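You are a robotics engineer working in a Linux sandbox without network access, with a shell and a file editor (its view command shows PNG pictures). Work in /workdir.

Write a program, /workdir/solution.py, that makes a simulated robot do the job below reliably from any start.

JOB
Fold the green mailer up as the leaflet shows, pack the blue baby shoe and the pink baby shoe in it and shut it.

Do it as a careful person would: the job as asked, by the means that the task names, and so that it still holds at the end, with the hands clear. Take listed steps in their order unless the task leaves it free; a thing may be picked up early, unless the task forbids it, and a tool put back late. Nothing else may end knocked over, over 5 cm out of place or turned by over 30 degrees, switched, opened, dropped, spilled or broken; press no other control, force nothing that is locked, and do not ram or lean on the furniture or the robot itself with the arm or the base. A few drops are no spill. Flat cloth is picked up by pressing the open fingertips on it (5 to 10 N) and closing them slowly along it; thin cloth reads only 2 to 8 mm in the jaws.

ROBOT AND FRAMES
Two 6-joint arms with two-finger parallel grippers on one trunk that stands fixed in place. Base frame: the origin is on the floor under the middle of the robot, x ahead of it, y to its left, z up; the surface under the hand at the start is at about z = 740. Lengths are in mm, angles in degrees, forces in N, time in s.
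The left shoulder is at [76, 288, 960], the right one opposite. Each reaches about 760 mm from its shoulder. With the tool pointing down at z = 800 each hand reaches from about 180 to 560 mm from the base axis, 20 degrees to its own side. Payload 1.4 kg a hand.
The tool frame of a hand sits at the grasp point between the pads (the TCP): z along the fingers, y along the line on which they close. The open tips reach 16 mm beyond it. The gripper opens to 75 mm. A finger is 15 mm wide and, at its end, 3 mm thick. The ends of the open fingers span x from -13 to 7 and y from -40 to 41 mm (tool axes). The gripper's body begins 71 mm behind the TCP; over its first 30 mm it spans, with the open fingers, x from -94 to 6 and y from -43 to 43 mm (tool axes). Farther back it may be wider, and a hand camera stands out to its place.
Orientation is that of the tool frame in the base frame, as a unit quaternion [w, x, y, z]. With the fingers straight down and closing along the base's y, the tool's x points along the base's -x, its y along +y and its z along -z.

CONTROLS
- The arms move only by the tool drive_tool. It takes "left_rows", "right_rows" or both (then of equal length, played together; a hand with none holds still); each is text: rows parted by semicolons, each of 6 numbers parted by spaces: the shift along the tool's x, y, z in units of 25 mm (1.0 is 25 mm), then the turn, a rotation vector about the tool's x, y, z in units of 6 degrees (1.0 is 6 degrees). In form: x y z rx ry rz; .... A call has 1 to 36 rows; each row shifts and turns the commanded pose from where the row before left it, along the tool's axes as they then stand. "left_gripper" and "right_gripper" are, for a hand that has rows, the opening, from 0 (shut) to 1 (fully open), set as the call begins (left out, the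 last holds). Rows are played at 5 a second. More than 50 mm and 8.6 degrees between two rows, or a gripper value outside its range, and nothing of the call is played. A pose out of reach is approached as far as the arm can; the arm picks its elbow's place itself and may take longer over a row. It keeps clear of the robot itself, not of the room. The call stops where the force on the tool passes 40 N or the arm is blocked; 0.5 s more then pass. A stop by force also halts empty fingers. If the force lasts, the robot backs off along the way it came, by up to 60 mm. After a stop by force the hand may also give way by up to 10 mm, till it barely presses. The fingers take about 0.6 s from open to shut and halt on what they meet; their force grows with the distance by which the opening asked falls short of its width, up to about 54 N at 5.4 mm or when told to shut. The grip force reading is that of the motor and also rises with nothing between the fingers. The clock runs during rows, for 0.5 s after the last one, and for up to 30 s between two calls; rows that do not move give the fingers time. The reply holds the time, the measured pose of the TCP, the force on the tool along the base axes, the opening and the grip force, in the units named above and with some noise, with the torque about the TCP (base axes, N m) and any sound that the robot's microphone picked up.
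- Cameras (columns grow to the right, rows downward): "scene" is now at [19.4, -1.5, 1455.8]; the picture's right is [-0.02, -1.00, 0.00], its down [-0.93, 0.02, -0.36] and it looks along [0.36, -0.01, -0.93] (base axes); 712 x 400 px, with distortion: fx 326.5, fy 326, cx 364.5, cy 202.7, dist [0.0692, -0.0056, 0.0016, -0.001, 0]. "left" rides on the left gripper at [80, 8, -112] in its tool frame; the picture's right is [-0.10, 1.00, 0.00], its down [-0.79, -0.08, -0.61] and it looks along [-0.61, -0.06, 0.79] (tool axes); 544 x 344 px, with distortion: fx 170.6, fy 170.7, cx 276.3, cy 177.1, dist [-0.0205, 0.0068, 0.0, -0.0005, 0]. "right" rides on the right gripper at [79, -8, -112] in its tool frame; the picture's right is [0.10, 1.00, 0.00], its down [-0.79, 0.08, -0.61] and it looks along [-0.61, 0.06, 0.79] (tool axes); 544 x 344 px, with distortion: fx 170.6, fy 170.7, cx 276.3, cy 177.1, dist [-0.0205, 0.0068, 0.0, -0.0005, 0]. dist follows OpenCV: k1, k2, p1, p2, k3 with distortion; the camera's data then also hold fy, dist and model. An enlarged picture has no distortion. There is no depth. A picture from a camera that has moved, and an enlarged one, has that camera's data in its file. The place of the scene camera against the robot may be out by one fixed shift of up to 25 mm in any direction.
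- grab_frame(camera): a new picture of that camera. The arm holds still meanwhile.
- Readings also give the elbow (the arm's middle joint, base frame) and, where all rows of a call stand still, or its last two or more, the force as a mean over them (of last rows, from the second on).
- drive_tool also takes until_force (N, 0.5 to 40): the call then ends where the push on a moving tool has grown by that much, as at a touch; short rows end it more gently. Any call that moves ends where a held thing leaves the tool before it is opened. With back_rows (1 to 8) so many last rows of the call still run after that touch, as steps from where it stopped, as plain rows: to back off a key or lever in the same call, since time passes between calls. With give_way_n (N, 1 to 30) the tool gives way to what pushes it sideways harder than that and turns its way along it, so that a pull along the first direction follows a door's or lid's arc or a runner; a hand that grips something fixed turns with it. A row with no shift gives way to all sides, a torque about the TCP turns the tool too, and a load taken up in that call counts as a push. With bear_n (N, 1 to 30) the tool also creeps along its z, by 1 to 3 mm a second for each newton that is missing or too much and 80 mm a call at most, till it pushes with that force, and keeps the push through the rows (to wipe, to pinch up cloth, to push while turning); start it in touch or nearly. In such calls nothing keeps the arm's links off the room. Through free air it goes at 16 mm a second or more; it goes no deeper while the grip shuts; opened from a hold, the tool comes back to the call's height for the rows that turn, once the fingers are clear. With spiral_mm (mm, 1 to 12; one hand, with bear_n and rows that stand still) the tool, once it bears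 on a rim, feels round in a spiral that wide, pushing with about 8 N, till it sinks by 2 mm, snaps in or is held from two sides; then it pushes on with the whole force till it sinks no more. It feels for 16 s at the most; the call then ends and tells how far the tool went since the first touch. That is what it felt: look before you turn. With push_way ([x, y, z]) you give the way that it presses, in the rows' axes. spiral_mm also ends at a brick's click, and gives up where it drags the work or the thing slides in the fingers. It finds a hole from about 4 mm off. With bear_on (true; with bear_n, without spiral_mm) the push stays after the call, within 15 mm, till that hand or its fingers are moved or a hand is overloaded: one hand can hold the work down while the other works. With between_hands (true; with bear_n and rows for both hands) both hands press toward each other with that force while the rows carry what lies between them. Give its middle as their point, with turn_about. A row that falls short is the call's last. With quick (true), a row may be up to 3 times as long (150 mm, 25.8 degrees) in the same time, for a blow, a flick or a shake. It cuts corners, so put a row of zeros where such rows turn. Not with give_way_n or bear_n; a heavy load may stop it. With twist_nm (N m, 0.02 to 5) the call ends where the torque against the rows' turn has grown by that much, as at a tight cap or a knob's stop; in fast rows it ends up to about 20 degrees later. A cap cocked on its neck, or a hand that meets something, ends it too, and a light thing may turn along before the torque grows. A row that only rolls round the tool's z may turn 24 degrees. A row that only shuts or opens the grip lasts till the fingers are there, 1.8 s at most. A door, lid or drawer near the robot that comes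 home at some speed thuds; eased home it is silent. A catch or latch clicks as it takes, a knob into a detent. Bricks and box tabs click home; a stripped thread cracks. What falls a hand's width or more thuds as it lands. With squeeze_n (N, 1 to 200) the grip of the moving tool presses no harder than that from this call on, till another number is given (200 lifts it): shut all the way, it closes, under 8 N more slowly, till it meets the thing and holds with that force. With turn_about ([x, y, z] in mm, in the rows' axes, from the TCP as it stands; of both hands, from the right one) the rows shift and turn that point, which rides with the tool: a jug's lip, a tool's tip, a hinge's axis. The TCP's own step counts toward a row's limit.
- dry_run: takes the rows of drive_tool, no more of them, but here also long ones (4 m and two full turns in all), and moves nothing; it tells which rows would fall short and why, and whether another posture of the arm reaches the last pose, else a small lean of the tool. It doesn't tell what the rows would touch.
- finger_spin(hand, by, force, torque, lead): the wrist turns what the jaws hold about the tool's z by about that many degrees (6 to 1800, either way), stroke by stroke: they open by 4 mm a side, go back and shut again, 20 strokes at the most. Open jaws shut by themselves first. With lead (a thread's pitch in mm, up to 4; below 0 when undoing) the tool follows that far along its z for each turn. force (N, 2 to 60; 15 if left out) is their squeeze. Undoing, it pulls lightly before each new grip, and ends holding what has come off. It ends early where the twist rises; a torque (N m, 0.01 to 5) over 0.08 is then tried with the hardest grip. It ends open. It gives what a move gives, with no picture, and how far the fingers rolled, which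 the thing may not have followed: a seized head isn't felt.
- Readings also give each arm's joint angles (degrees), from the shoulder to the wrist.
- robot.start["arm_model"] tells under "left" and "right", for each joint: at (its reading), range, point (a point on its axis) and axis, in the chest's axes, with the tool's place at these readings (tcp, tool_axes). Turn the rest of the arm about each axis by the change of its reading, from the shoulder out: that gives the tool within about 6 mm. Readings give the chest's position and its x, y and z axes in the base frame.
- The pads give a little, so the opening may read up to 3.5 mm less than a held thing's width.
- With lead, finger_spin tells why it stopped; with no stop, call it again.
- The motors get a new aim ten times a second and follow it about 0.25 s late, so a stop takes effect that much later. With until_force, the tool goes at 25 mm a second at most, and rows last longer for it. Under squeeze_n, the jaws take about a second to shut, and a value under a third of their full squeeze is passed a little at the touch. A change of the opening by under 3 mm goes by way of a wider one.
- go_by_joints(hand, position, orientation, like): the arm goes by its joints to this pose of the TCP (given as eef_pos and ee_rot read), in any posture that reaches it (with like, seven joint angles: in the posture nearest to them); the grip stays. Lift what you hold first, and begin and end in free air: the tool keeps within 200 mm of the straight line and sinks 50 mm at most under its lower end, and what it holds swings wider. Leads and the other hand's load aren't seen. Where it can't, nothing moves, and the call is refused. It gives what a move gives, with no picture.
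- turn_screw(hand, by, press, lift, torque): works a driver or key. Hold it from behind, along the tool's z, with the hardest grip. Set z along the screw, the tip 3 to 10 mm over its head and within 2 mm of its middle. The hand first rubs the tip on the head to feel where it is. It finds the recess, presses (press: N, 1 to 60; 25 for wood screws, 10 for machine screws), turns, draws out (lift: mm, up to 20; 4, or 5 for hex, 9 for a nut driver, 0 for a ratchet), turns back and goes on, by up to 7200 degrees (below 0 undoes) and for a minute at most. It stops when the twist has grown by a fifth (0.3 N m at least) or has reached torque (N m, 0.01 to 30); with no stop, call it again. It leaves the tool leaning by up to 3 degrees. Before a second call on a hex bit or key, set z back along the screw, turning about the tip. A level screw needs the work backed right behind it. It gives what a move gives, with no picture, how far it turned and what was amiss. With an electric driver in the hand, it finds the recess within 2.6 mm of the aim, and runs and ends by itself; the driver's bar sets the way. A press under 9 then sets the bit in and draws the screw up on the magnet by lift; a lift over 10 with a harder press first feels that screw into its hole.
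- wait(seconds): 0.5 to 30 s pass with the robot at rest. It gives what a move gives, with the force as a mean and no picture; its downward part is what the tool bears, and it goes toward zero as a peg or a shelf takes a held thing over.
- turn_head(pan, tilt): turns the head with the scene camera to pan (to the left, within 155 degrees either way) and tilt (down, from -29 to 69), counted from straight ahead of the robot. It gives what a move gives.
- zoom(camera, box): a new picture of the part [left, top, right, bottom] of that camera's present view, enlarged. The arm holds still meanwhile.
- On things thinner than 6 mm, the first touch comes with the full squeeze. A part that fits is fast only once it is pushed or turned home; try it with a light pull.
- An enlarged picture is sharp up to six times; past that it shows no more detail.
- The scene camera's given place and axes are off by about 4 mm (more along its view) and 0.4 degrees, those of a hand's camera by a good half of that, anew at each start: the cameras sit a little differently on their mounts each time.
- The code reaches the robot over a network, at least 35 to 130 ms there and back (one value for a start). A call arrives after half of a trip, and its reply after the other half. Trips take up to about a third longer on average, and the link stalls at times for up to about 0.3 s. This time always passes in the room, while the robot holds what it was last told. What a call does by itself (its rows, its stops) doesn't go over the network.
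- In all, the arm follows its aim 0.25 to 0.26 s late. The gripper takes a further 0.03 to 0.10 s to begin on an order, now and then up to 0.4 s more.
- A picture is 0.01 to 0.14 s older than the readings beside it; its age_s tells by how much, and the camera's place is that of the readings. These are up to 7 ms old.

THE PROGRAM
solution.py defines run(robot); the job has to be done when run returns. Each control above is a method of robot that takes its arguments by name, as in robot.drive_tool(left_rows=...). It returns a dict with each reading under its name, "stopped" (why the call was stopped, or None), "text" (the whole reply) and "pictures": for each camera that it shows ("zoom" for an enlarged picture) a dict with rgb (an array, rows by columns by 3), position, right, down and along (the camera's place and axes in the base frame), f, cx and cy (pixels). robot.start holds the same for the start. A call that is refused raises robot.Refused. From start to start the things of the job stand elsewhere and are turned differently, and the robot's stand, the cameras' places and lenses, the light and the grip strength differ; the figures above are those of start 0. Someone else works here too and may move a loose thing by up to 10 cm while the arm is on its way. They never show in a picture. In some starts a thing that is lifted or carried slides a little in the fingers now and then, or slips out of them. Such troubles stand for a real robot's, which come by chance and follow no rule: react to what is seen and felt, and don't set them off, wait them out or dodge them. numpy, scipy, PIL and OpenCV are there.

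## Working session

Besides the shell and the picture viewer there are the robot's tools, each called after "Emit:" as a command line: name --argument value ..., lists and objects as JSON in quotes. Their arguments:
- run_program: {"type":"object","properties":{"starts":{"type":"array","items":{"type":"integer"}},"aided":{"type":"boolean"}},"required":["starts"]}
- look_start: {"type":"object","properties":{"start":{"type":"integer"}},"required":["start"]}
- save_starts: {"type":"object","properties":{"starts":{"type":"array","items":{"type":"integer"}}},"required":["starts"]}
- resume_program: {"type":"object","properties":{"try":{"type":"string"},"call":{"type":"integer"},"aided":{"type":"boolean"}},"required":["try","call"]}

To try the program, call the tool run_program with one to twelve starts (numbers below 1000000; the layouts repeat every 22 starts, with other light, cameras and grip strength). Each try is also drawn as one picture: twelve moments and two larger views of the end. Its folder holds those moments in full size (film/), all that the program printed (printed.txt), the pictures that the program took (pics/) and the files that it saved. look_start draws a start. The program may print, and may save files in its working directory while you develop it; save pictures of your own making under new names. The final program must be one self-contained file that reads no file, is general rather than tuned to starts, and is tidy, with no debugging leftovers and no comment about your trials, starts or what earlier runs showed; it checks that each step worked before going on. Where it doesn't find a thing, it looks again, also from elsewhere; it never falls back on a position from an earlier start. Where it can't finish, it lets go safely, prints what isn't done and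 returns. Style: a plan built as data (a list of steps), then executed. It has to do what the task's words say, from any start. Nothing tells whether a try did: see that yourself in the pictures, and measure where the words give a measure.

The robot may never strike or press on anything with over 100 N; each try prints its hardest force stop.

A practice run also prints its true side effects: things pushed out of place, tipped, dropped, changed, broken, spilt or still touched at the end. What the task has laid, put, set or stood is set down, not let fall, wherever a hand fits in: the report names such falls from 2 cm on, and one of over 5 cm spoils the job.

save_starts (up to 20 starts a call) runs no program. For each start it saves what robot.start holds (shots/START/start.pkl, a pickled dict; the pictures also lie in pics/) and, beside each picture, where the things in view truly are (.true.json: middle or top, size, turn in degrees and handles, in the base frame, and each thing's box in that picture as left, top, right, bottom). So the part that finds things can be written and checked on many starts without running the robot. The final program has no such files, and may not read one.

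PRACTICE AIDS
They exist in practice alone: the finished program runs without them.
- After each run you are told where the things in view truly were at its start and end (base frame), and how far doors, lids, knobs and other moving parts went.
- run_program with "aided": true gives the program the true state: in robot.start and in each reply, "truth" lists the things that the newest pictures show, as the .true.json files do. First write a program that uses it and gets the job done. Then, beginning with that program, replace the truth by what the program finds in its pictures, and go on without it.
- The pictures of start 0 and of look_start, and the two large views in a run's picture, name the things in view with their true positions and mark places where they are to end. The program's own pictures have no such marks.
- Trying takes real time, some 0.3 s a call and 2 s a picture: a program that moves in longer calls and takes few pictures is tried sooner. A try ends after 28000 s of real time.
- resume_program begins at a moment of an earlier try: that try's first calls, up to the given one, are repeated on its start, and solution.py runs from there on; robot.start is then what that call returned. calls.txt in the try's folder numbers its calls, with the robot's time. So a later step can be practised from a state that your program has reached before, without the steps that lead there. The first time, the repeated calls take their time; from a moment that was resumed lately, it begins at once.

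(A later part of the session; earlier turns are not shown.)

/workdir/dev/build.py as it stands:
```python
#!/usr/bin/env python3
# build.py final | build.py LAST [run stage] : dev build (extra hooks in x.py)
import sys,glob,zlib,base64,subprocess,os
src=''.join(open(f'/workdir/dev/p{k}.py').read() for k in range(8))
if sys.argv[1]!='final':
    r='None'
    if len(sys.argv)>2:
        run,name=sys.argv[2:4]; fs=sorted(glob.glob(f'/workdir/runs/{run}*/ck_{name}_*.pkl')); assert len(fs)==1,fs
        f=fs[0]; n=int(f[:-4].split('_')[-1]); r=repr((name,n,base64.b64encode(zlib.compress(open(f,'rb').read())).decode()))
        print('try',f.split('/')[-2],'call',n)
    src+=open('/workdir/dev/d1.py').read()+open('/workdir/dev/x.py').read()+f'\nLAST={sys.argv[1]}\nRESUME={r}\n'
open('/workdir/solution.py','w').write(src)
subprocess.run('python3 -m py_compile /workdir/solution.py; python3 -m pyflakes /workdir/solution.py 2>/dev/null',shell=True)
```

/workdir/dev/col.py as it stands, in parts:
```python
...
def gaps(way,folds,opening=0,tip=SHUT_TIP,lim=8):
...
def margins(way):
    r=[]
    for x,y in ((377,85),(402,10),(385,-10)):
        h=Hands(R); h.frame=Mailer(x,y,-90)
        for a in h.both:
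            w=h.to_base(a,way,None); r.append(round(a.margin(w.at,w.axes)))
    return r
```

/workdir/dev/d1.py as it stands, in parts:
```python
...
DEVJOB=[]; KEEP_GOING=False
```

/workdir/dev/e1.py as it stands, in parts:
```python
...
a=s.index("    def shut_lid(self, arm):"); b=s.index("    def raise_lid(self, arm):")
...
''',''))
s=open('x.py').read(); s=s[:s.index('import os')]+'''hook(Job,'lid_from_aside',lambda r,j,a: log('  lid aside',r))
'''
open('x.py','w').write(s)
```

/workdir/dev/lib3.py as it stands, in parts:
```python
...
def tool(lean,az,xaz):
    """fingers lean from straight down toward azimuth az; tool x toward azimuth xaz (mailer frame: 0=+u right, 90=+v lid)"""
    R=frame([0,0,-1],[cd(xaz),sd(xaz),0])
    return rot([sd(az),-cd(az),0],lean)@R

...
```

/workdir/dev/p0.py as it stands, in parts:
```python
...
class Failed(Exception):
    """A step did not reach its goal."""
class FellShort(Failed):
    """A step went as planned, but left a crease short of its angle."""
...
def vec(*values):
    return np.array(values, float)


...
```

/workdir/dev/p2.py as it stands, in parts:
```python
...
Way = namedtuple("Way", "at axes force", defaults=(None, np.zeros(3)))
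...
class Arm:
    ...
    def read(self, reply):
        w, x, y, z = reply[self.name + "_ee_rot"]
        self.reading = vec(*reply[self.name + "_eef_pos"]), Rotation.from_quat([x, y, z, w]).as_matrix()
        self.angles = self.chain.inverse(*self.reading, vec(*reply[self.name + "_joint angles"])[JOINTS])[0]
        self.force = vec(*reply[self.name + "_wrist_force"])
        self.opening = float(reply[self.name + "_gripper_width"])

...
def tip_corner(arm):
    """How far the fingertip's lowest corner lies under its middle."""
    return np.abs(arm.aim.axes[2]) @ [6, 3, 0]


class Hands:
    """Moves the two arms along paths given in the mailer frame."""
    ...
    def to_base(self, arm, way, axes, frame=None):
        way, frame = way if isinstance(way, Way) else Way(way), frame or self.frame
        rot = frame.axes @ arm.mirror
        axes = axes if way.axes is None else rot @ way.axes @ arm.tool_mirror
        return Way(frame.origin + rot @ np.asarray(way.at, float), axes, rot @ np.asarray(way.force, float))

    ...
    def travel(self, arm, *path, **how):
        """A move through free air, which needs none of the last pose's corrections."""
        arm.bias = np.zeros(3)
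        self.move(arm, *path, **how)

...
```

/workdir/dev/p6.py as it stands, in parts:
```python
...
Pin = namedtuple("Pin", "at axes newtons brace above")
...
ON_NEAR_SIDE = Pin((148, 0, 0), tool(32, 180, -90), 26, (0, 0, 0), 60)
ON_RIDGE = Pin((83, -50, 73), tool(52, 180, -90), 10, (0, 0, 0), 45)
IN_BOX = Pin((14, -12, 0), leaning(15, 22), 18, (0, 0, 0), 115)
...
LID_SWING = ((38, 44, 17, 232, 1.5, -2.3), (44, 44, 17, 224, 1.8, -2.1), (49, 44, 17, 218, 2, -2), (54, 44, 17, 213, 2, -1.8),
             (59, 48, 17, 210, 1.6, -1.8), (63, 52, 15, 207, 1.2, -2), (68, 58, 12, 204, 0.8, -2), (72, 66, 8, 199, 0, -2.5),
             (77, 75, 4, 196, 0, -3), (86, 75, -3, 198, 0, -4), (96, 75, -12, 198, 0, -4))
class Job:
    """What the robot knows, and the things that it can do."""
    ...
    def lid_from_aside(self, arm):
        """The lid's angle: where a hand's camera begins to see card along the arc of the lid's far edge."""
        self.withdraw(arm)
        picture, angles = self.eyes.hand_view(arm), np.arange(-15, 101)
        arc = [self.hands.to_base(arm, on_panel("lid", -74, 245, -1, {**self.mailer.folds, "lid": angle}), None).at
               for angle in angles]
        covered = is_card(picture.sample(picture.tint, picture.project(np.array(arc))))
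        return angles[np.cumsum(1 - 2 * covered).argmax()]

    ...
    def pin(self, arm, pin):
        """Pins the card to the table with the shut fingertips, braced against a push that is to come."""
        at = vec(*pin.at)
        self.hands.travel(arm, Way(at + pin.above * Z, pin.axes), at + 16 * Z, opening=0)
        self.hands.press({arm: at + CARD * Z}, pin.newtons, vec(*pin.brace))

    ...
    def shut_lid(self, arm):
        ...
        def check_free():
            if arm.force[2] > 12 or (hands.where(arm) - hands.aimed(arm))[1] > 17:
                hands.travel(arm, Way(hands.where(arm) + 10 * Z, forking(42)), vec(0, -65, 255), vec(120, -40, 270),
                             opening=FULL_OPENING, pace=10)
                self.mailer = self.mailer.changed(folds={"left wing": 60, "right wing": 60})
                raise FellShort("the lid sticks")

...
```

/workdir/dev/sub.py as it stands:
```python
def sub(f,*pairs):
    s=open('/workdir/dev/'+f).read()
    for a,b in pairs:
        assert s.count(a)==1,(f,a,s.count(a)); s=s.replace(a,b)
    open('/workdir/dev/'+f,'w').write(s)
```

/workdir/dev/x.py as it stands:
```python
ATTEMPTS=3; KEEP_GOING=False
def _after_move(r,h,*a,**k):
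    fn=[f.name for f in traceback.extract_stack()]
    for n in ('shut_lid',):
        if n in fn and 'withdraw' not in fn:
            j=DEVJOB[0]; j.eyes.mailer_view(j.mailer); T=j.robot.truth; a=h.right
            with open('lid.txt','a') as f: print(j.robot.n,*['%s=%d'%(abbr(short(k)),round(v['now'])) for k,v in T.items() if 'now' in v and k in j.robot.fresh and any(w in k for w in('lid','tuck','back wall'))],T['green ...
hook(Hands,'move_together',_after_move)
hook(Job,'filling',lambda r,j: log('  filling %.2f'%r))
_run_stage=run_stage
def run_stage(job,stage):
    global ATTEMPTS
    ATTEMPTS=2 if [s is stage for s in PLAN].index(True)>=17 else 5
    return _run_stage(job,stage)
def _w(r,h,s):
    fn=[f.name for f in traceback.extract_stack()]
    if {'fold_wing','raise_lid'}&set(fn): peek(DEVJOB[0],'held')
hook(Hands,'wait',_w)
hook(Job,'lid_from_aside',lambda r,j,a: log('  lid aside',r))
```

View /workdir/pics/m.png

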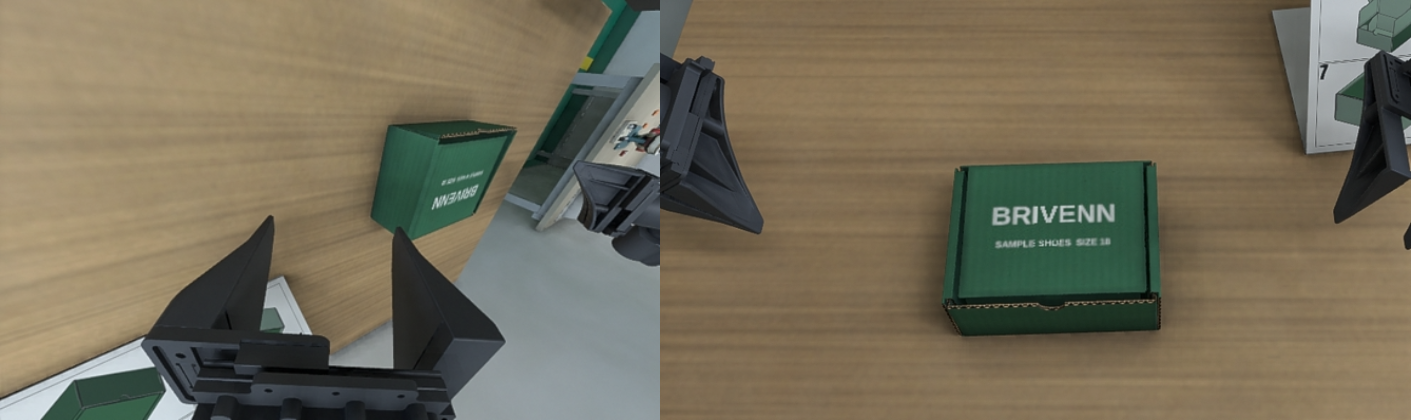

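```bash
cd /workdir/dev; python3 - <<'EOF'
from sub import sub
sub('p6.py',('1 - 2 * covered','1 - 4 * covered'),
('raise FellShort("the lid sticks")','raise Failed("the lid sticks")'),
('ON_RIDGE = Pin((83, -50, 73), tool(52, 180, -90), 10, (0, 0, 0), 45)','ON_RIDGE = Pin((76, -48, 69), tool(66, 180, -90), 18, (0, 0, 0), 25)'),
('''        self.hands.travel(arm, Way(at + pin.above * Z, pin.axes), at + 16 * Z, opening=0)
''','''        self.hands.travel(arm, Way(at + pin.above * Z, pin.axes), at + 16 * Z, opening=0)
'''))
open('x.py','a').write('''import os
START=int(re.findall(r'start(\\d+)',os.getcwd()+' start0')[0]); PROVOKE={103:'tuck',88:'tuck',89:'wing',95:'right',100:'left'}.get(START); SHUTS=[]; ROLLS=[]
_on_panel=on_panel
def on_panel(panel,u,v,off,folds):
    fn=[f.name for f in traceback.extract_stack()]
    if PROVOKE=='wing' and 'fold_wing' in fn and not SHUTS and DEVJOB[0].hands.left in DEVJOB[0].holds: folds={**folds,'right wing':min(folds['right wing'],138)}
    return _on_panel(panel,u,v,off,folds)
_seat=Job.seat
Job.seat=lambda j,a,s: False if PROVOKE==a.name and ROLLS.count(a.name)==1 else _seat(j,a,s)
_co=carry_out; _SWING=LID_SWING
def carry_out(job,step):
    global LID_SWING
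    if step.name.startswith('shut the lid'): SHUTS.append(1); LID_SWING=[(r[0],max(r[1],64),*r[2:]) for r in _SWING] if PROVOKE=='tuck' and len(SHUTS)==1 else _SWING
    if 'clicks' in step.name: ROLLS.append(step.hand)
    _co(job,step)
''')
EOF
cat col.py | head -60; sed -n 1,60p p1.py
```

```text
exec(open('/workdir/dev/fake.py').read().split("if __name__")[0])
A=vec
def rot(a,d): return turn(a,d)
exec(open('/workdir/dev/geo.py').read())
G=np.mgrid[-240:240:2.0,-140:330:2.0,0:1].reshape(3,-1).T; PI=panel_at(G); G=G[PI>=0]+CARD/2*Z; PI=PI[PI>=0]
NAMES=list(PANELS)
def gaps(way,folds,opening=0,tip=SHUT_TIP,lim=8):
    m=Mailer(0,0,0,folds); P=m.place(PI,G)-TABLE_Z*Z
    L=(P-(way.at-way.axes@tip))@way.axes; out={}
    for n,pts in hand_parts(opening,'right').items():
        H=ConvexHull(pts).equations; d=(L@H[:,:3].T+H[:,3]).max(1)-1.3
        n=n[0]+n[-1] if n[0]=='f' else n
        for k in np.unique(PI[d<lim]):
            i=np.where(PI==k)[0]; j=i[d[i].argmin()]; key=(NAMES[k])
            if key not in out or d[j]<out[key][0]: out[key]=(d[j],n,P[j])
    return '; '.join('%s:%s %.0f z%.0f'%(k,v[1],v[0],v[2][2]) for k,v in out.items())
def margins(way):
    r=[]
    for x,y in ((377,85),(402,10),(385,-10)):
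        h=Hands(R); h.frame=Mailer(x,y,-90)
        for a in h.both:
            w=h.to_base(a,way,None); r.append(round(a.margin(w.at,w.axes)))
    return r

# ---------------------------------------------------------------- the mailer
# Mailer frame: origin under the middle of the base, u to the right, v toward the lid, z up.

CARD = 2.6
Panel = namedtuple("Panel", "parent hinge out outline")


def both_halves(half):
    return half + [(-u, v) for u, v in half[::-1]]


def cut_blank():
    """The panels of the flat blank: each one's parent, a point of its crease, the way out from it and its outline."""
    ear = [(84.2, 67), (139.5, 67), (143.5, 71), (143.5, 118.3), (119, 132), (84.2, 134.3)]
    wing = [(77, 138), (86, 139.5), (97, 144.5), (108, 152), (119, 163), (130, 177), (139.5, 191.5), (139.5, 230),
            (77, 253)]
    panels = {
        "base": (None, (0, 0), V, both_halves([(87.6, -63.7), (87.6, 63.7)])),
        "front": ("base", (0, -63.7), -V, both_halves([(5, -126), (11, -136), (84.2, -136), (84.2, -63.7)])),
        "back": ("base", (0, 63.7), V, both_halves([(84.2, 63.7), (84.2, 136)])),
        "lid": ("back", (0, 136), V, both_halves([(77, 136), (77, 259)])),
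        "tuck": ("lid", (0, 259), V, both_halves([(71.7, 259), (71.7, 303), (70, 311), (66, 318), (59, 323), (50, 325)])),
    }
    for name, side in (("right", 1), ("left", -1)):
        for part, parent, outline in (
                ("front ear", "front", [(u, -v) for u, v in ear[::-1]]),
                ("back ear", "back", ear),
                ("wing", "lid", wing),
                ("outer", "base", [(87.6, -65), (160.6, -65), (160.6, 65), (87.6, 65)]),
                ("top", name + " outer", [(160.6, -61), (166.6, -61), (166.6, 61), (160.6, 61)]),
                ("inner", name + " top", [(166.6, -61), (236.8, -57.5), (236.8, 57.5), (166.6, 61)])):
            panels[f"{name} {part}"] = (parent, (side * outline[0][0], 0), side * U,
                                        [(side * u, v) for u, v in outline[::side]])
    return {name: Panel(parent, vec(*hinge, CARD / 2), out, np.array([(u, v, CARD / 2) for u, v in outline]))
            for name, (parent, hinge, out, outline) in panels.items()}


PANELS = cut_blank()


def draw_blank():
    """A map of the flat blank, two cells to the mm, that holds the index of the panel in each cell."""
    cells = np.full((1400, 1400), -1, np.int16)
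    for index, panel in enumerate(PANELS.values()):
        cv2.fillPoly(cells, [np.round(panel.outline[:, 1::-1] * 2 + 700).astype(np.int32)], index)
    return cells


BLANK = draw_blank()


def panel_at(points):
    cell = np.clip(points[..., :2] * 2 + 700.5, 0, 1399).astype(int)
    return BLANK[cell[..., 0], cell[..., 1]]


Rim = namedtuple("Rim", "panel at along out crease")
```

```bash
cd /workdir/dev; ./build.py None; cat > t_r.py <<'EOF'
exec(open('col.py').read())
F={'back':87,'front':87}
for s in('left','right'): F.update({s+' outer':90,s+' top':78,s+' inner':102,s+' front ear':90,s+' back ear':90,s+' wing':90})
p=ON_RIDGE
for lid in (20,40,57):
    f={**F,'lid':lid,'tuck':60}
    for dz in (8,25):
        w=Way(vec(*p.at)+dz*Z,p.axes); print(lid,dz,gaps(w,f))
    w=Way(on_panel("tuck",54,288,19,f),tool(72,168,-100)); print('  raise',w.at,gaps(w,f),margins(w))
print(margins(Way(vec(*p.at),p.axes)))
h=Hands(R); a=h.left; a.aim=h.to_base(a,Way(vec(*p.at),p.axes),None); print(tip_corner(a))
EOF
python3 t_r.py
```

```text
20 8 right front ear:f0 3 z72; right outer:f0 2 z74; right top:f0 -1 z75; right inner:f0 0 z74
20 25 
  raise [ 54.   -1.  179.1] tuck:f0 2 z194; right wing:f0 4 z174 [18, 39, 26, 28, 29, 26]
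40 8 right front ear:f0 3 z72; right outer:f0 2 z74; right top:f0 -1 z75; right inner:f0 0 z74
40 25 right wing:f0 4 z104
  raise [ 54.  -33.  149.3] lid:f0 5 z169; tuck:f1 2 z167; right wing:f0 -0 z150 [18, 37, 26, 29, 30, 27]
57 8 right front ear:f0 3 z72; right wing:f0 -2 z79; right outer:f0 2 z74; right top:f0 -1 z75; right inner:f0 0 z74
57 25 right wing:f0 -1 z96
  raise [ 54.  -50.8 116.6] lid:f0 6 z138; tuck:f0 1 z132; right wing:f0 -2 z123 [18, 30, 27, 30, 29, 27]
[23, 32, 23, 24, 25, 23]
2.7406363729278036
```

Emit:
run_program --starts '[97,104,93,108,99,98,95,100,103,106,88,89]' --aided true

```text
start 97: the program ran to its end; ended at 1274 s after 689 calls; force stops 0; side effects: none; picture: runs/095_start97/film.png
truly, at the start (base frame, mm): green mailer middle [436.0, 136.0, 741.0], turned -122.0 degrees; blue baby shoe middle [297.0, 466.0, 768.0], turned -146.0 degrees; green mailer inside top [440.0, 134.0, 743.0], turned -122.0 degrees; pink baby shoe middle [372.0, -291.0, 768.0], turned 63.0 degrees; yellow duster middle [305.0, -550.0, 757.0]; green mailer front wall middle [351.0, 189.0, 741.0], turned to 0.0 degrees (shut 90.0, open 0.0); green mailer left front ear middle [412.0, 285.0, 741.0], turned to -0.0 degrees (shut 90.0, open 0.0); green mailer right front ear middle [292.0, 91.0, 741.0], turned to -0.0 degrees (shut 90.0, open 0.0); green mailer left outer wall middle [502.0, 243.0, 741.0], turned to 0.0 degrees (shut 90.0, open 0.0); green mailer left wall top middle [523.0, 277.0, 741.0], turned to 0.0 degrees (shut 90.0, open 0.0); green mailer right outer wall middle [371.0, 30.0, 741.0], turned to 0.0 degrees (shut 90.0, open 0.0); green mailer left inner wall middle [543.0, 310.0, 741.0], turned to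 0.0 degrees (shut 90.0, open 0.0); leaflet middle [636.0, -323.0, 873.0], turned -71.0 degrees; green mailer right wall top middle [350.0, -4.0, 741.0], turned to 0.0 degrees (shut 90.0, open 0.0); green mailer back wall middle [522.0, 84.0, 741.0], turned to -0.0 degrees (shut 90.0, open 0.0); green mailer left back ear middle [581.0, 181.0, 741.0], turned to 0.0 degrees (shut 90.0, open 0.0)
truly, at the end (base frame, mm): green mailer middle [399.0, 87.0, 741.0], turned -90.0 degrees; blue baby shoe middle [424.0, 86.0, 771.0], turned 87.0 degrees; green mailer inside top [403.0, 87.0, 743.0], turned -90.0 degrees; pink baby shoe middle [369.0, 86.0, 771.0], turned 88.0 degrees; yellow duster middle [305.0, -550.0, 757.0]; green mailer left wall top middle [399.0, 172.0, 815.0], turned to 78.2 degrees (shut 90.0, open 0.0); green mailer left front ear middle [361.0, 172.0, 778.0], turned to 89.6 degrees (shut 90.0, open 0.0); green mailer left outer wall middle [399.0, 176.0, 778.0], turned to 89.7 degrees (shut 90.0, open 0.0); green mailer left inner wall middle [399.0, 169.0, 780.0], turned to 101.1 degrees (shut 90.0, open 0.0); green mailer left lid wing middle [403.0, 163.0, 785.0], turned to 92.0 degrees (shut 90.0, open 0.0); green mailer left back ear middle [435.0, 173.0, 777.0], turned to 89.6 degrees (shut 90.0, open 0.0); green mailer lid middle [403.0, 87.0, 812.0], turned to 93.7 degrees (shut 90.0, open 0.0); green mailer front wall middle [333.0, 87.0, 778.0], turned to 86.6 degrees (shut 90.0, open 0.0); green mailer tuck flap middle [339.0, 87.0, 777.0], turned to 85.7 degrees (shut 90.0, open 0.0); leaflet middle [656.0, -313.0, 873.0], turned -76.0 degrees; green mailer back wall middle [464.0, 88.0, 778.0], turned to 88.5 degrees (shut 90.0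, open 0.0)
truly, parts that move: green mailer front wall turns from 90 (shut) to 0 (open) degrees: 0 at the start, 0 to 145.2 on the way, 86.6 at the end; green mailer left front ear turns from 90 (shut) to 0 (open) degrees: -0 at the start, -20 to 156.1 on the way, 89.6 at the end; green mailer right front ear turns from 90 (shut) to 0 (open) degrees: -0 at the start, -20 to 157.9 on the way, 89.6 at the end; green mailer left outer wall turns from 90 (shut) to 0 (open) degrees: 0 at the start, -0.1 to 90.4 on the way, 89.7 at the end; green mailer left wall top turns from 90 (shut) to 0 (open) degrees: 0 at the start, -0.2 to 80.8 on the way, 78.2 at the end; green mailer right outer wall turns from 90 (shut) to 0 (open) degrees: 0 at the start, -0.1 to 90.5 on the way, 89.8 at the end; green mailer left inner wall turns from 90 (shut) to 0 (open) degrees: 0 at the start, 0 to 136.9 on the way, 101.1 at the end; green mailer right wall top turns from 90 (shut) to 0 (open) degrees: 0 at the start, -0.2 to 80.4 on the way, 76.1 at the end
Trouble in the step 'lift the edge of the right inner flap': it measures right inner 2 degrees.
Trouble in the step 'lift the edge of the front flap': it measures front 1 degrees.
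Trouble in the step 'pack the pink shoe': the thing slipped out of the fingers.

start 104: the program ran to its end; ended at 1323 s after 694 calls; force stops 0; side effects: none; picture: runs/095_start104/film.png
truly, at the start (base frame, mm): green mailer middle [309.0, -39.0, 741.0], turned -54.0 degrees; blue baby shoe middle [331.0, 274.0, 768.0], turned -145.0 degrees; green mailer inside top [312.0, -36.0, 743.0], turned -54.0 degrees; pink baby shoe middle [367.0, -373.0, 768.0], turned -1.0 degrees; green mailer left outer wall middle [235.0, 62.0, 741.0], turned to 0.0 degrees (shut 90.0, open 0.0); green mailer left wall top middle [212.0, 94.0, 741.0], turned to 0.0 degrees (shut 90.0, open 0.0); green mailer right front ear middle [296.0, -189.0, 741.0], turned to -0.0 degrees (shut 90.0, open 0.0); green mailer left back ear middle [322.0, 112.0, 741.0], turned to 0.0 degrees (shut 90.0, open 0.0); green mailer left inner wall middle [188.0, 126.0, 741.0], turned to 0.0 degrees (shut 90.0, open 0.0); green mailer front wall middle [228.0, -98.0, 741.0], turned to 0.0 degrees (shut 90.0, open 0.0); green mailer right outer wall middle [383.0, -140.0, 741.0], turned to 0.0 degrees (shut 90.0, open 0.0); green mailer right wall top middle [407.0, -172.0, 741.0], turned to 0.0 degrees (shut 90.0, open 0.0); green mailer left front ear middle [162.0, -6.0, 741.0], turned to -0.0 degrees (shut 90.0, open 0.0); green mailer right inner wall middle [430.0, -203.0, 741.0], turned to 0.0 degrees (shut 90.0, open 0.0); green mailer back wall middle [390.0, 21.0, 741.0], turned to -0.0 degrees (shut 90.0, open 0.0); green mailer right back ear middle [456.0, -72.0, 741.0], turned to 0.0 degrees (shut 90.0, open 0.0)
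truly, at the end (base frame, mm): green mailer middle [386.0, 84.0, 741.0], turned -89.0 degrees; blue baby shoe middle [412.0, 86.0, 771.0], turned -94.0 degrees; green mailer inside top [390.0, 84.0, 743.0], turned -89.0 degrees; pink baby shoe middle [360.0, 87.0, 771.0], turned 90.0 degrees; yellow duster middle [305.0, -650.0, 757.0]; green mailer left wall top middle [385.0, 169.0, 815.0], turned to 77.4 degrees (shut 90.0, open 0.0); green mailer left front ear middle [348.0, 168.0, 778.0], turned to 89.6 degrees (shut 90.0, open 0.0); green mailer left outer wall middle [385.0, 172.0, 778.0], turned to 89.7 degrees (shut 90.0, open 0.0); green mailer left inner wall middle [385.0, 165.0, 780.0], turned to 101.9 degrees (shut 90.0, open 0.0); green mailer left lid wing middle [390.0, 161.0, 785.0], turned to 89.2 degrees (shut 90.0, open 0.0); green mailer left back ear middle [421.0, 169.0, 778.0], turned to 89.6 degrees (shut 90.0, open 0.0); leaflet middle [654.0, -373.0, 873.0], turned -79.0 degrees; green mailer lid middle [390.0, 84.0, 812.0], turned to 93.8 degrees (shut 90.0, open 0.0); green mailer front wall middle [321.0, 83.0, 778.0], turned to 87.3 degrees (shut 90.0, open 0.0); green mailer tuck flap middle [327.0, 83.0, 777.0], turned to 85.5 degrees (shut 90.0, open 0.0)
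truly, parts that move: green mailer left outer wall turns from 90 (shut) to 0 (open) degrees: 0 at the start, -0.1 to 90.4 on the way, 89.7 at the end; green mailer left wall top turns from 90 (shut) to 0 (open) degrees: 0 at the start, -0.1 to 80.5 on the way, 77.4 at the end; green mailer right front ear turns from 90 (shut) to 0 (open) degrees: -0 at the start, -23.1 to 160.6 on the way, 89.6 at the end; green mailer left back ear turns from 90 (shut) to 0 (open) degrees: 0 at the start, -17.9 to 146.3 on the way, 89.6 at the end; green mailer left inner wall turns from 90 (shut) to 0 (open) degrees: 0 at the start, 0 to 136.8 on the way, 101.9 at the end; green mailer front wall turns from 90 (shut) to 0 (open) degrees: 0 at the start, 0 to 146.4 on the way, 87.3 at the end; green mailer right outer wall turns from 90 (shut) to 0 (open) degrees: 0 at the start, -0.1 to 90.4 on the way, 89.8 at the end; green mailer right wall top turns from 90 (shut) to 0 (open) degrees: 0 at the start, -0.3 to 80.3 on the way, 72.3 at the end
Trouble in the step 'lift the edge of the front flap': it measures front 4 degrees.
Trouble in the step 'shut the lid with its tuck inside': it measures lid 67 degrees.
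Trouble in the step 'raise the lid': it measures lid 90 degrees.
gave up at 20

start 93: the program ran to its end; ended at 1238 s after 663 calls; force stops 0; side effects: none; picture: runs/095_start93/film.png
truly, at the start (base frame, mm): green mailer middle [385.0, 57.0, 741.0], turned -5.0 degrees; blue baby shoe middle [322.0, 467.0, 768.0], turned -162.0 degrees; green mailer inside top [385.0, 61.0, 743.0], turned -5.0 degrees; pink baby shoe middle [368.0, -302.0, 768.0], turned -19.0 degrees; yellow duster middle [305.0, -550.0, 757.0]; green mailer tuck flap middle [410.0, 351.0, 741.0], turned to -0.0 degrees (shut 90.0, open 0.0); leaflet middle [616.0, -377.0, 873.0], turned -101.0 degrees; green mailer left lid wing middle [298.0, 265.0, 741.0], turned to 0.0 degrees (shut 90.0, open 0.0); green mailer lid middle [402.0, 256.0, 741.0], turned to -0.0 degrees (shut 90.0, open 0.0); green mailer front wall middle [376.0, -42.0, 741.0], turned to 0.0 degrees (shut 90.0, open 0.0); green mailer left front ear middle [263.0, -32.0, 741.0], turned to -0.0 degrees (shut 90.0, open 0.0); green mailer right lid wing middle [506.0, 248.0, 741.0], turned to 0.0 degrees (shut 90.0, open 0.0)
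truly, at the end (base frame, mm): green mailer middle [406.0, 98.0, 741.0], turned -92.0 degrees; blue baby shoe middle [431.0, 95.0, 771.0], turned 84.0 degrees; green mailer inside top [410.0, 98.0, 743.0], turned -92.0 degrees; yellow duster middle [305.0, -550.0, 757.0]; green mailer left wall top middle [408.0, 183.0, 815.0], turned to 77.8 degrees (shut 90.0, open 0.0); green mailer left front ear middle [371.0, 184.0, 778.0], turned to 89.6 degrees (shut 90.0, open 0.0); green mailer left outer wall middle [408.0, 186.0, 778.0], turned to 89.7 degrees (shut 90.0, open 0.0); green mailer left inner wall middle [408.0, 179.0, 780.0], turned to 101.5 degrees (shut 90.0, open 0.0); green mailer left lid wing middle [413.0, 173.0, 785.0], turned to 93.1 degrees (shut 90.0, open 0.0); green mailer left back ear middle [444.0, 182.0, 778.0], turned to 89.6 degrees (shut 90.0, open 0.0); leaflet middle [616.0, -377.0, 873.0], turned -101.0 degrees; green mailer front wall middle [339.0, 100.0, 778.0], turned to 86.4 degrees (shut 90.0, open 0.0); green mailer tuck flap middle [346.0, 99.0, 777.0], turned to 84.9 degrees (shut 90.0, open 0.0); green mailer lid middle [410.0, 98.0, 812.0], turned to 94.3 degrees (shut 90.0, open 0.0)
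truly, parts that move: green mailer tuck flap turns from 90 (shut) to 0 (open) degrees: -0 at the start, -0 to 104.8 on the way, 84.9 at the end; green mailer left lid wing turns from 90 (shut) to 0 (open) degrees: 0 at the start, -9.5 to 156.1 on the way, 93.1 at the end; green mailer lid turns from 90 (shut) to 0 (open) degrees: -0 at the start, -7.8 to 94.4 on the way, 94.3 at the end; green mailer front wall turns from 90 (shut) to 0 (open) degrees: 0 at the start, 0 to 145.3 on the way, 86.4 at the end; green mailer left front ear turns from 90 (shut) to 0 (open) degrees: -0 at the start, -20 to 152.7 on the way, 89.6 at the end; green mailer right lid wing turns from 90 (shut) to 0 (open) degrees: 0 at the start, 0 to 157.5 on the way, 93.9 at the end; green mailer left back ear turns from 90 (shut) to 0 (open) degrees: 0 at the start, -17.9 to 152.3 on the way, 89.6 at the end; green mailer back wall turns from 90 (shut) to 0 (open) degrees: -0 at the start, -0 to 144.2 on the way, 87.8 at the end
Trouble in the step 'lift the edge of the front flap': it measures front 4 degrees.

start 108: the program ran to its end; ended at 1337 s after 675 calls; force stops 0; side effects: none; picture: runs/095_start108/film.png
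truly, at the start (base frame, mm): green mailer middle [434.0, 79.0, 741.0], turned -127.0 degrees; blue baby shoe middle [398.0, 382.0, 768.0], turned -44.0 degrees; green mailer inside top [437.0, 77.0, 743.0], turned -127.0 degrees; pink baby shoe middle [382.0, -453.0, 768.0], turned -103.0 degrees; green mailer front wall middle [354.0, 139.0, 742.0], turned to 0.0 degrees (shut 90.0, open 0.0); green mailer left front ear middle [423.0, 230.0, 742.0], turned to -0.0 degrees (shut 90.0, open 0.0); green mailer right inner wall middle [312.0, -84.0, 741.0], turned to 0.0 degrees (shut 90.0, open 0.0); green mailer right wall top middle [335.0, -53.0, 741.0], turned to 0.0 degrees (shut 90.0, open 0.0); green mailer right outer wall middle [359.0, -21.0, 741.0], turned to -0.0 degrees (shut 90.0, open 0.0); green mailer right front ear middle [286.0, 48.0, 742.0], turned to -0.0 degrees (shut 90.0, open 0.0); green mailer left outer wall middle [509.0, 179.0, 742.0], turned to 0.0 degrees (shut 90.0, open 0.0); green mailer right back ear middle [445.0, -71.0, 742.0], turned to -0.0 degrees (shut 90.0, open 0.0); green mailer left wall top middle [533.0, 211.0, 742.0], turned to 0.0 degrees (shut 90.0, open 0.0); green mailer left inner wall middle [556.0, 243.0, 742.0], turned to 0.0 degrees (shut 90.0, open 0.0); green mailer back wall middle [515.0, 19.0, 742.0], turned to 0.0 degrees (shut 90.0, open 0.0); green mailer right lid wing middle [531.0, -124.0, 742.0], turned to 0.0 degrees (shut 90.0, open 0.0)
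truly, at the end (base frame, mm): green mailer middle [399.0, 100.0, 741.0], turned -91.0 degrees; blue baby shoe middle [426.0, 101.0, 771.0], turned 83.0 degrees; green mailer inside top [403.0, 100.0, 743.0], turned -91.0 degrees; pink baby shoe middle [374.0, 102.0, 771.0], turned 88.0 degrees; yellow duster middle [355.0, -600.0, 757.0]; green mailer left wall top middle [401.0, 185.0, 815.0], turned to 78.1 degrees (shut 90.0, open 0.0); green mailer left front ear middle [365.0, 186.0, 778.0], turned to 89.6 degrees (shut 90.0, open 0.0); green mailer left outer wall middle [401.0, 189.0, 778.0], turned to 89.7 degrees (shut 90.0, open 0.0); green mailer left inner wall middle [401.0, 182.0, 780.0], turned to 101.2 degrees (shut 90.0, open 0.0); green mailer left lid wing middle [404.0, 176.0, 785.0], turned to 92.4 degrees (shut 90.0, open 0.0); green mailer left back ear middle [436.0, 185.0, 777.0], turned to 89.6 degrees (shut 90.0, open 0.0); green mailer front wall middle [334.0, 101.0, 778.0], turned to 88.1 degrees (shut 90.0, open 0.0); green mailer tuck flap middle [339.0, 101.0, 777.0], turned to 86.8 degrees (shut 90.0, open 0.0); green mailer lid middle [402.0, 100.0, 812.0], turned to 92.7 degrees (shut 90.0, open 0.0); leaflet middle [658.0, -383.0, 873.0], turned -75.0 degrees; green mailer back wall middle [464.0, 99.0, 778.0], turned to 89.4 degrees (shut 90.0, open 0.0)
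truly, parts that move: green mailer front wall turns from 90 (shut) to 0 (open) degrees: 0 at the start, 0 to 147.6 on the way, 88.1 at the end; green mailer left front ear turns from 90 (shut) to 0 (open) degrees: -0 at the start, -26.5 to 154.1 on the way, 89.6 at the end; green mailer right inner wall turns from 90 (shut) to 0 (open) degrees: 0 at the start, -0.1 to 138.4 on the way, 103.5 at the end; green mailer right wall top turns from 90 (shut) to 0 (open) degrees: 0 at the start, -0.2 to 80.2 on the way, 75.8 at the end; green mailer right outer wall turns from 90 (shut) to 0 (open) degrees: -0 at the start, -0.1 to 90.4 on the way, 89.8 at the end; green mailer right front ear turns from 90 (shut) to 0 (open) degrees: -0 at the start, -26.5 to 155.7 on the way, 89.6 at the end; green mailer left outer wall turns from 90 (shut) to 0 (open) degrees: 0 at the start, -0.1 to 90.4 on the way, 89.7 at the end; green mailer right back ear turns from 90 (shut) to 0 (open) degrees: -0 at the start, -21.7 to 149.6 on the way, 89.6 at the end
Trouble in the step 'lift the edge of the right inner flap': it measures right inner 2 degrees.
Trouble in the step 'lift the edge of the front flap': it measures front 7 degrees.

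start 99: the program ran to its end; ended at 1245 s after 620 calls; force stops 0; side effects: none; picture: runs/095_start99/film.png
truly, at the start (base frame, mm): green mailer middle [498.0, -157.0, 741.0], turned 18.0 degrees; blue baby shoe middle [412.0, 362.0, 768.0], turned -112.0 degrees; green mailer inside top [497.0, -154.0, 743.0], turned 18.0 degrees; pink baby shoe middle [400.0, -449.0, 768.0], turned 103.0 degrees; green mailer left wall top middle [341.0, -208.0, 741.0], turned to 0.0 degrees (shut 90.0, open 0.0); green mailer left inner wall middle [304.0, -220.0, 741.0], turned to 0.0 degrees (shut 90.0, open 0.0); green mailer left outer wall middle [379.0, -196.0, 741.0], turned to -0.0 degrees (shut 90.0, open 0.0); green mailer left front ear middle [420.0, -287.0, 741.0], turned to -0.0 degrees (shut 90.0, open 0.0); green mailer left back ear middle [359.0, -98.0, 741.0], turned to 0.0 degrees (shut 90.0, open 0.0); green mailer front wall middle [529.0, -253.0, 741.0], turned to 0.0 degrees (shut 90.0, open 0.0); green mailer back wall middle [467.0, -62.0, 741.0], turned to -0.0 degrees (shut 90.0, open 0.0); green mailer left lid wing middle [337.0, 1.0, 741.0], turned to 0.0 degrees (shut 90.0, open 0.0); green mailer lid middle [437.0, 33.0, 741.0], turned to -0.0 degrees (shut 90.0, open 0.0); green mailer right outer wall middle [617.0, -119.0, 741.0], turned to 0.0 degrees (shut 90.0, open 0.0); green mailer right front ear middle [637.0, -217.0, 741.0], turned to -0.0 degrees (shut 90.0, open 0.0); green mailer right back ear middle [576.0, -28.0, 741.0], turned to 0.0 degrees (shut 90.0, open 0.0)
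truly, at the end (base frame, mm): green mailer middle [406.0, 8.0, 741.0], turned -89.0 degrees; blue baby shoe middle [435.0, 5.0, 771.0], turned 94.0 degrees; green mailer inside top [410.0, 8.0, 743.0], turned -89.0 degrees; yellow duster middle [455.0, -600.0, 757.0]; green mailer left wall top middle [405.0, 93.0, 815.0], turned to 77.0 degrees (shut 90.0, open 0.0); green mailer left front ear middle [370.0, 92.0, 777.0], turned to 89.6 degrees (shut 90.0, open 0.0); green mailer left outer wall middle [405.0, 96.0, 778.0], turned to 89.7 degrees (shut 90.0, open 0.0); green mailer left inner wall middle [405.0, 89.0, 780.0], turned to 102.2 degrees (shut 90.0, open 0.0); green mailer left lid wing middle [408.0, 82.0, 785.0], turned to 95.5 degrees (shut 90.0, open 0.0); green mailer left back ear middle [441.0, 93.0, 777.0], turned to 89.6 degrees (shut 90.0, open 0.0); green mailer right wall top middle [407.0, -78.0, 815.0], turned to 76.8 degrees (shut 90.0, open 0.0); green mailer right front ear middle [372.0, -78.0, 777.0], turned to 89.6 degrees (shut 90.0, open 0.0)
truly, parts that move: green mailer left wall top turns from 90 (shut) to 0 (open) degrees: 0 at the start, -0.3 to 80.3 on the way, 77 at the end; green mailer left inner wall turns from 90 (shut) to 0 (open) degrees: 0 at the start, 0 to 137.4 on the way, 102.2 at the end; green mailer left outer wall turns from 90 (shut) to 0 (open) degrees: -0 at the start, -0.1 to 90.4 on the way, 89.7 at the end; green mailer left front ear turns from 90 (shut) to 0 (open) degrees: -0 at the start, -28.6 to 156.1 on the way, 89.6 at the end; green mailer left back ear turns from 90 (shut) to 0 (open) degrees: 0 at the start, -18 to 152.3 on the way, 89.6 at the end; green mailer front wall turns from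 90 (shut) to 0 (open) degrees: 0 at the start, -0.1 to 148.7 on the way, 88.8 at the end; green mailer back wall turns from 90 (shut) to 0 (open) degrees: -0 at the start, -0.1 to 144.2 on the way, 89.5 at the end; green mailer left lid wing turns from 90 (shut) to 0 (open) degrees: 0 at the start, -12.4 to 160.1 on the way, 95.5 at the end

start 98: the program ran to its end; ended at 1283 s after 655 calls; force stops 0; side effects: none; picture: runs/095_start98/film.png
truly, at the start (base frame, mm): green mailer middle [354.0, 1.0, 741.0], turned -72.0 degrees; blue baby shoe middle [371.0, 321.0, 768.0], turned -153.0 degrees; green mailer inside top [358.0, 2.0, 743.0], turned -72.0 degrees; pink baby shoe middle [318.0, -359.0, 768.0], turned -20.0 degrees; green mailer left outer wall middle [316.0, 120.0, 741.0], turned to 0.0 degrees (shut 90.0, open 0.0); green mailer left wall top middle [304.0, 158.0, 741.0], turned to 0.0 degrees (shut 90.0, open 0.0); green mailer left inner wall middle [292.0, 195.0, 741.0], turned to 0.0 degrees (shut 90.0, open 0.0); green mailer left front ear middle [225.0, 79.0, 741.0], turned to -0.0 degrees (shut 90.0, open 0.0); green mailer right front ear middle [293.0, -138.0, 741.0], turned to -0.0 degrees (shut 90.0, open 0.0); green mailer left back ear middle [414.0, 139.0, 741.0], turned to 0.0 degrees (shut 90.0, open 0.0); green mailer right outer wall middle [391.0, -119.0, 741.0], turned to 0.0 degrees (shut 90.0, open 0.0); green mailer right wall top middle [403.0, -157.0, 741.0], turned to 0.0 degrees (shut 90.0, open 0.0); green mailer front wall middle [258.0, -29.0, 741.0], turned to 0.0 degrees (shut 90.0, open 0.0); green mailer right inner wall middle [415.0, -194.0, 741.0], turned to 0.0 degrees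 (shut 90.0, open 0.0); green mailer back wall middle [450.0, 31.0, 741.0], turned to -0.0 degrees (shut 90.0, open 0.0); green mailer right back ear middle [483.0, -78.0, 741.0], turned to 0.0 degrees (shut 90.0, open 0.0)
truly, at the end (base frame, mm): green mailer middle [412.0, 11.0, 741.0], turned -90.0 degrees; blue baby shoe middle [438.0, 12.0, 771.0], turned 93.0 degrees; green mailer inside top [416.0, 11.0, 743.0], turned -90.0 degrees; pink baby shoe middle [389.0, 7.0, 771.0], turned 89.0 degrees; yellow duster middle [355.0, -550.0, 757.0]; green mailer left wall top middle [411.0, 96.0, 815.0], turned to 76.9 degrees (shut 90.0, open 0.0); green mailer left front ear middle [375.0, 96.0, 778.0], turned to 89.6 degrees (shut 90.0, open 0.0); green mailer left outer wall middle [411.0, 99.0, 778.0], turned to 89.7 degrees (shut 90.0, open 0.0); green mailer left inner wall middle [411.0, 92.0, 780.0], turned to 102.4 degrees (shut 90.0, open 0.0); green mailer right wall top middle [412.0, -74.0, 815.0], turned to 75.9 degrees (shut 90.0, open 0.0); green mailer left lid wing middle [417.0, 86.0, 785.0], turned to 94.7 degrees (shut 90.0, open 0.0); green mailer right front ear middle [376.0, -75.0, 778.0], turned to 89.6 degrees (shut 90.0, open 0.0); green mailer left back ear middle [448.0, 96.0, 778.0], turned to 89.6 degrees (shut 90.0, open 0.0); green mailer right outer wall middle [412.0, -78.0, 778.0], turned to 89.8 degrees (shut 90.0, open 0.0)
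truly, parts that move: green mailer left outer wall turns from 90 (shut) to 0 (open) degrees: 0 at the start, -0.1 to 90.4 on the way, 89.7 at the end; green mailer left wall top turns from 90 (shut) to 0 (open) degrees: 0 at the start, -0.1 to 80.6 on the way, 76.9 at the end; green mailer left inner wall turns from 90 (shut) to 0 (open) degrees: 0 at the start, 0 to 137.3 on the way, 102.4 at the end; green mailer left front ear turns from 90 (shut) to 0 (open) degrees: -0 at the start, -22.2 to 153.9 on the way, 89.6 at the end; green mailer right front ear turns from 90 (shut) to 0 (open) degrees: -0 at the start, -22.2 to 154.9 on the way, 89.6 at the end; green mailer left back ear turns from 90 (shut) to 0 (open) degrees: 0 at the start, -14.8 to 150.1 on the way, 89.6 at the end; green mailer right outer wall turns from 90 (shut) to 0 (open) degrees: 0 at the start, -0.1 to 90.4 on the way, 89.8 at the end; green mailer right wall top turns from 90 (shut) to 0 (open) degrees: 0 at the start, -0.2 to 80.1 on the way, 75.9 at the end
Trouble in the step 'lift the edge of the right inner flap': it measures right inner 1 degrees.
Trouble in the step 'lift the edge of the front flap': it measures front 1 degrees.

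start 95: the program ran to its end; ended at 1377 s after 724 calls; force stops 1, the hardest at 40 N; side effects: none; picture: runs/095_start95/film.png
truly, at the start (base frame, mm): green mailer middle [407.0, 171.0, 741.0], turned -70.0 degrees; blue baby shoe middle [365.0, 456.0, 768.0], turned 163.0 degrees; green mailer inside top [411.0, 173.0, 743.0], turned -70.0 degrees; pink baby shoe middle [502.0, -261.0, 768.0], turned -174.0 degrees; green mailer left inner wall middle [337.0, 363.0, 741.0], turned to 0.0 degrees (shut 90.0, open 0.0); green mailer left wall top middle [351.0, 326.0, 741.0], turned to 0.0 degrees (shut 90.0, open 0.0); green mailer left outer wall middle [364.0, 289.0, 741.0], turned to 0.0 degrees (shut 90.0, open 0.0); green mailer left front ear middle [275.0, 244.0, 741.0], turned to -0.0 degrees (shut 90.0, open 0.0); green mailer left back ear middle [461.0, 312.0, 741.0], turned to 0.0 degrees (shut 90.0, open 0.0); yellow duster middle [405.0, -550.0, 757.0]; green mailer front wall middle [313.0, 137.0, 741.0], turned to 0.0 degrees (shut 90.0, open 0.0); green mailer back wall middle [502.0, 206.0, 741.0], turned to -0.0 degrees (shut 90.0, open 0.0); green mailer left lid wing middle [559.0, 338.0, 741.0], turned to 0.0 degrees (shut 90.0, open 0.0); green mailer lid middle [595.0, 239.0, 741.0], turned to -0.0 degrees (shut 90.0, open 0.0); green mailer right front ear middle [353.0, 30.0, 741.0], turned to -0.0 degrees (shut 90.0, open 0.0); green mailer right outer wall middle [450.0, 54.0, 741.0], turned to 0.0 degrees (shut 90.0, open 0.0)
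truly, at the end (base frame, mm): green mailer middle [402.0, 30.0, 741.0], turned -87.0 degrees; blue baby shoe middle [426.0, 30.0, 771.0], turned 94.0 degrees; green mailer inside top [406.0, 30.0, 743.0], turned -87.0 degrees; pink baby shoe middle [378.0, 33.0, 771.0], turned -89.0 degrees; yellow duster middle [405.0, -550.0, 757.0]; green mailer left wall top middle [397.0, 115.0, 815.0], turned to 76.4 degrees (shut 90.0, open 0.0); green mailer left front ear middle [359.0, 113.0, 779.0], turned to 89.6 degrees (shut 90.0, open 0.0); green mailer left outer wall middle [397.0, 118.0, 778.0], turned to 89.7 degrees (shut 90.0, open 0.0); green mailer left inner wall middle [397.0, 111.0, 780.0], turned to 102.9 degrees (shut 90.0, open 0.0); green mailer left lid wing middle [405.0, 107.0, 785.0], turned to 89.2 degrees (shut 90.0, open 0.0); green mailer left back ear middle [435.0, 117.0, 779.0], turned to 89.6 degrees (shut 90.0, open 0.0); green mailer right wall top middle [406.0, -55.0, 815.0], turned to 74.6 degrees (shut 90.0, open 0.0); green mailer right front ear middle [368.0, -57.0, 779.0], turned to 89.6 degrees (shut 90.0, open 0.0); green mailer right outer wall middle [406.0, -59.0, 778.0], turned to 89.8 degrees (shut 90.0, open 0.0)
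truly, parts that move: green mailer left inner wall turns from 90 (shut) to 0 (open) degrees: 0 at the start, 0 to 136.3 on the way, 102.9 at the end; green mailer left wall top turns from 90 (shut) to 0 (open) degrees: 0 at the start, -0.2 to 80.3 on the way, 76.4 at the end; green mailer left outer wall turns from 90 (shut) to 0 (open) degrees: 0 at the start, -0.1 to 90.4 on the way, 89.7 at the end; green mailer left front ear turns from 90 (shut) to 0 (open) degrees: -0 at the start, -14.8 to 155.6 on the way, 89.6 at the end; green mailer left back ear turns from 90 (shut) to 0 (open) degrees: 0 at the start, -16 to 143 on the way, 89.6 at the end; green mailer front wall turns from 90 (shut) to 0 (open) degrees: 0 at the start, 0 to 143.5 on the way, 85.6 at the end; green mailer back wall turns from 90 (shut) to 0 (open) degrees: -0 at the start, -0.1 to 143.5 on the way, 86.1 at the end; green mailer left lid wing turns from 90 (shut) to 0 (open) degrees: 0 at the start, -11.4 to 149.7 on the way, 89.2 at the end
Trouble in the step 'lift the edge of the front flap': it measures front 5 degrees.
Trouble in the step 'lift the back wall': a move was cut short (stopped in row 7 (left hand): the force on the tool passed its limit at 40 N (the readings are from after the stop); the commanded pose is now the measured one).
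Trouble in the step 'fold the right wall over the ears until it clicks': the right inner wall does not click home.

start 100: the program ran to its end; ended at 1351 s after 693 calls; force stops 0; side effects: none; picture: runs/095_start100/film.png
truly, at the start (base frame, mm): green mailer middle [386.0, -37.0, 741.0], turned -80.0 degrees; blue baby shoe middle [400.0, 349.0, 768.0], turned -22.0 degrees; green mailer inside top [390.0, -37.0, 743.0], turned -80.0 degrees; pink baby shoe middle [468.0, -381.0, 768.0], turned -26.0 degrees; green mailer right front ear middle [309.0, -167.0, 741.0], turned to -0.0 degrees (shut 90.0, open 0.0); green mailer left front ear middle [268.0, 57.0, 741.0], turned to -0.0 degrees (shut 90.0, open 0.0); green mailer front wall middle [288.0, -55.0, 741.0], turned to 0.0 degrees (shut 90.0, open 0.0); green mailer right outer wall middle [409.0, -160.0, 741.0], turned to 0.0 degrees (shut 90.0, open 0.0); green mailer left wall top middle [356.0, 125.0, 741.0], turned to 0.0 degrees (shut 90.0, open 0.0); green mailer left outer wall middle [363.0, 86.0, 741.0], turned to -0.0 degrees (shut 90.0, open 0.0); green mailer right wall top middle [416.0, -199.0, 741.0], turned to 0.0 degrees (shut 90.0, open 0.0); green mailer left inner wall middle [349.0, 163.0, 741.0], turned to 0.0 degrees (shut 90.0, open 0.0); green mailer right inner wall middle [423.0, -238.0, 741.0], turned to 0.0 degrees (shut 90.0, open 0.0); green mailer left back ear middle [463.0, 93.0, 741.0], turned to 0.0 degrees (shut 90.0, open 0.0); green mailer right back ear middle [504.0, -131.0, 741.0], turned to 0.0 degrees (shut 90.0, open 0.0); green mailer back wall middle [485.0, -19.0, 741.0], turned to -0.0 degrees (shut 90.0, open 0.0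)
truly, at the end (base frame, mm): green mailer middle [403.0, 15.0, 741.0], turned -89.0 degrees; blue baby shoe middle [430.0, 16.0, 771.0], turned -89.0 degrees; green mailer inside top [407.0, 15.0, 743.0], turned -89.0 degrees; pink baby shoe middle [379.0, 14.0, 771.0], turned 89.0 degrees; yellow duster middle [405.0, -600.0, 757.0]; green mailer left wall top middle [401.0, 100.0, 815.0], turned to 78.1 degrees (shut 90.0, open 0.0); green mailer left front ear middle [364.0, 99.0, 778.0], turned to 89.6 degrees (shut 90.0, open 0.0); green mailer left outer wall middle [401.0, 104.0, 778.0], turned to 89.7 degrees (shut 90.0, open 0.0); green mailer left inner wall middle [401.0, 96.0, 780.0], turned to 101.2 degrees (shut 90.0, open 0.0); green mailer left lid wing middle [405.0, 91.0, 785.0], turned to 93.1 degrees (shut 90.0, open 0.0); green mailer left back ear middle [437.0, 101.0, 778.0], turned to 89.6 degrees (shut 90.0, open 0.0); green mailer right wall top middle [405.0, -70.0, 815.0], turned to 74.9 degrees (shut 90.0, open 0.0); green mailer right front ear middle [368.0, -71.0, 778.0], turned to 89.6 degrees (shut 90.0, open 0.0); green mailer right outer wall middle [405.0, -73.0, 778.0], turned to 89.8 degrees (shut 90.0, open 0.0); green mailer right inner wall middle [405.0, -66.0, 780.0], turned to 104.4 degrees (shut 90.0, open 0.0)
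truly, parts that move: green mailer right front ear turns from 90 (shut) to 0 (open) degrees: -0 at the start, -26 to 156.2 on the way, 89.6 at the end; green mailer left front ear turns from 90 (shut) to 0 (open) degrees: -0 at the start, -26 to 152.7 on the way, 89.6 at the end; green mailer front wall turns from 90 (shut) to 0 (open) degrees: 0 at the start, 0 to 147.4 on the way, 88.1 at the end; green mailer right outer wall turns from 90 (shut) to 0 (open) degrees: 0 at the start, -0.1 to 90.4 on the way, 89.8 at the end; green mailer left wall top turns from 90 (shut) to 0 (open) degrees: 0 at the start, -0.1 to 81.5 on the way, 78.1 at the end; green mailer left outer wall turns from 90 (shut) to 0 (open) degrees: -0 at the start, -0.1 to 90.4 on the way, 89.7 at the end; green mailer right wall top turns from 90 (shut) to 0 (open) degrees: 0 at the start, -0.2 to 80.2 on the way, 74.9 at the end; green mailer left inner wall turns from 90 (shut) to 0 (open) degrees: 0 at the start, -0.1 to 139.7 on the way, 101.2 at the end
Trouble in the step 'lift the edge of the left inner flap': it measures left inner 2 degrees.
Trouble in the step 'lift the edge of the front flap': it measures front 5 degrees.
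Trouble in the step 'fold the left wall over the ears until it clicks': the left inner wall does not click home.
Trouble in the step 'shut the lid with its tuck inside': it measures lid 59 degrees.
Trouble in the step 'raise the lid': it measures lid 89 degrees.
gave up at 20

start 103: the program ran to its end; ended at 1373 s after 694 calls; force stops 0; side effects: none; picture: runs/095_start103/film.png
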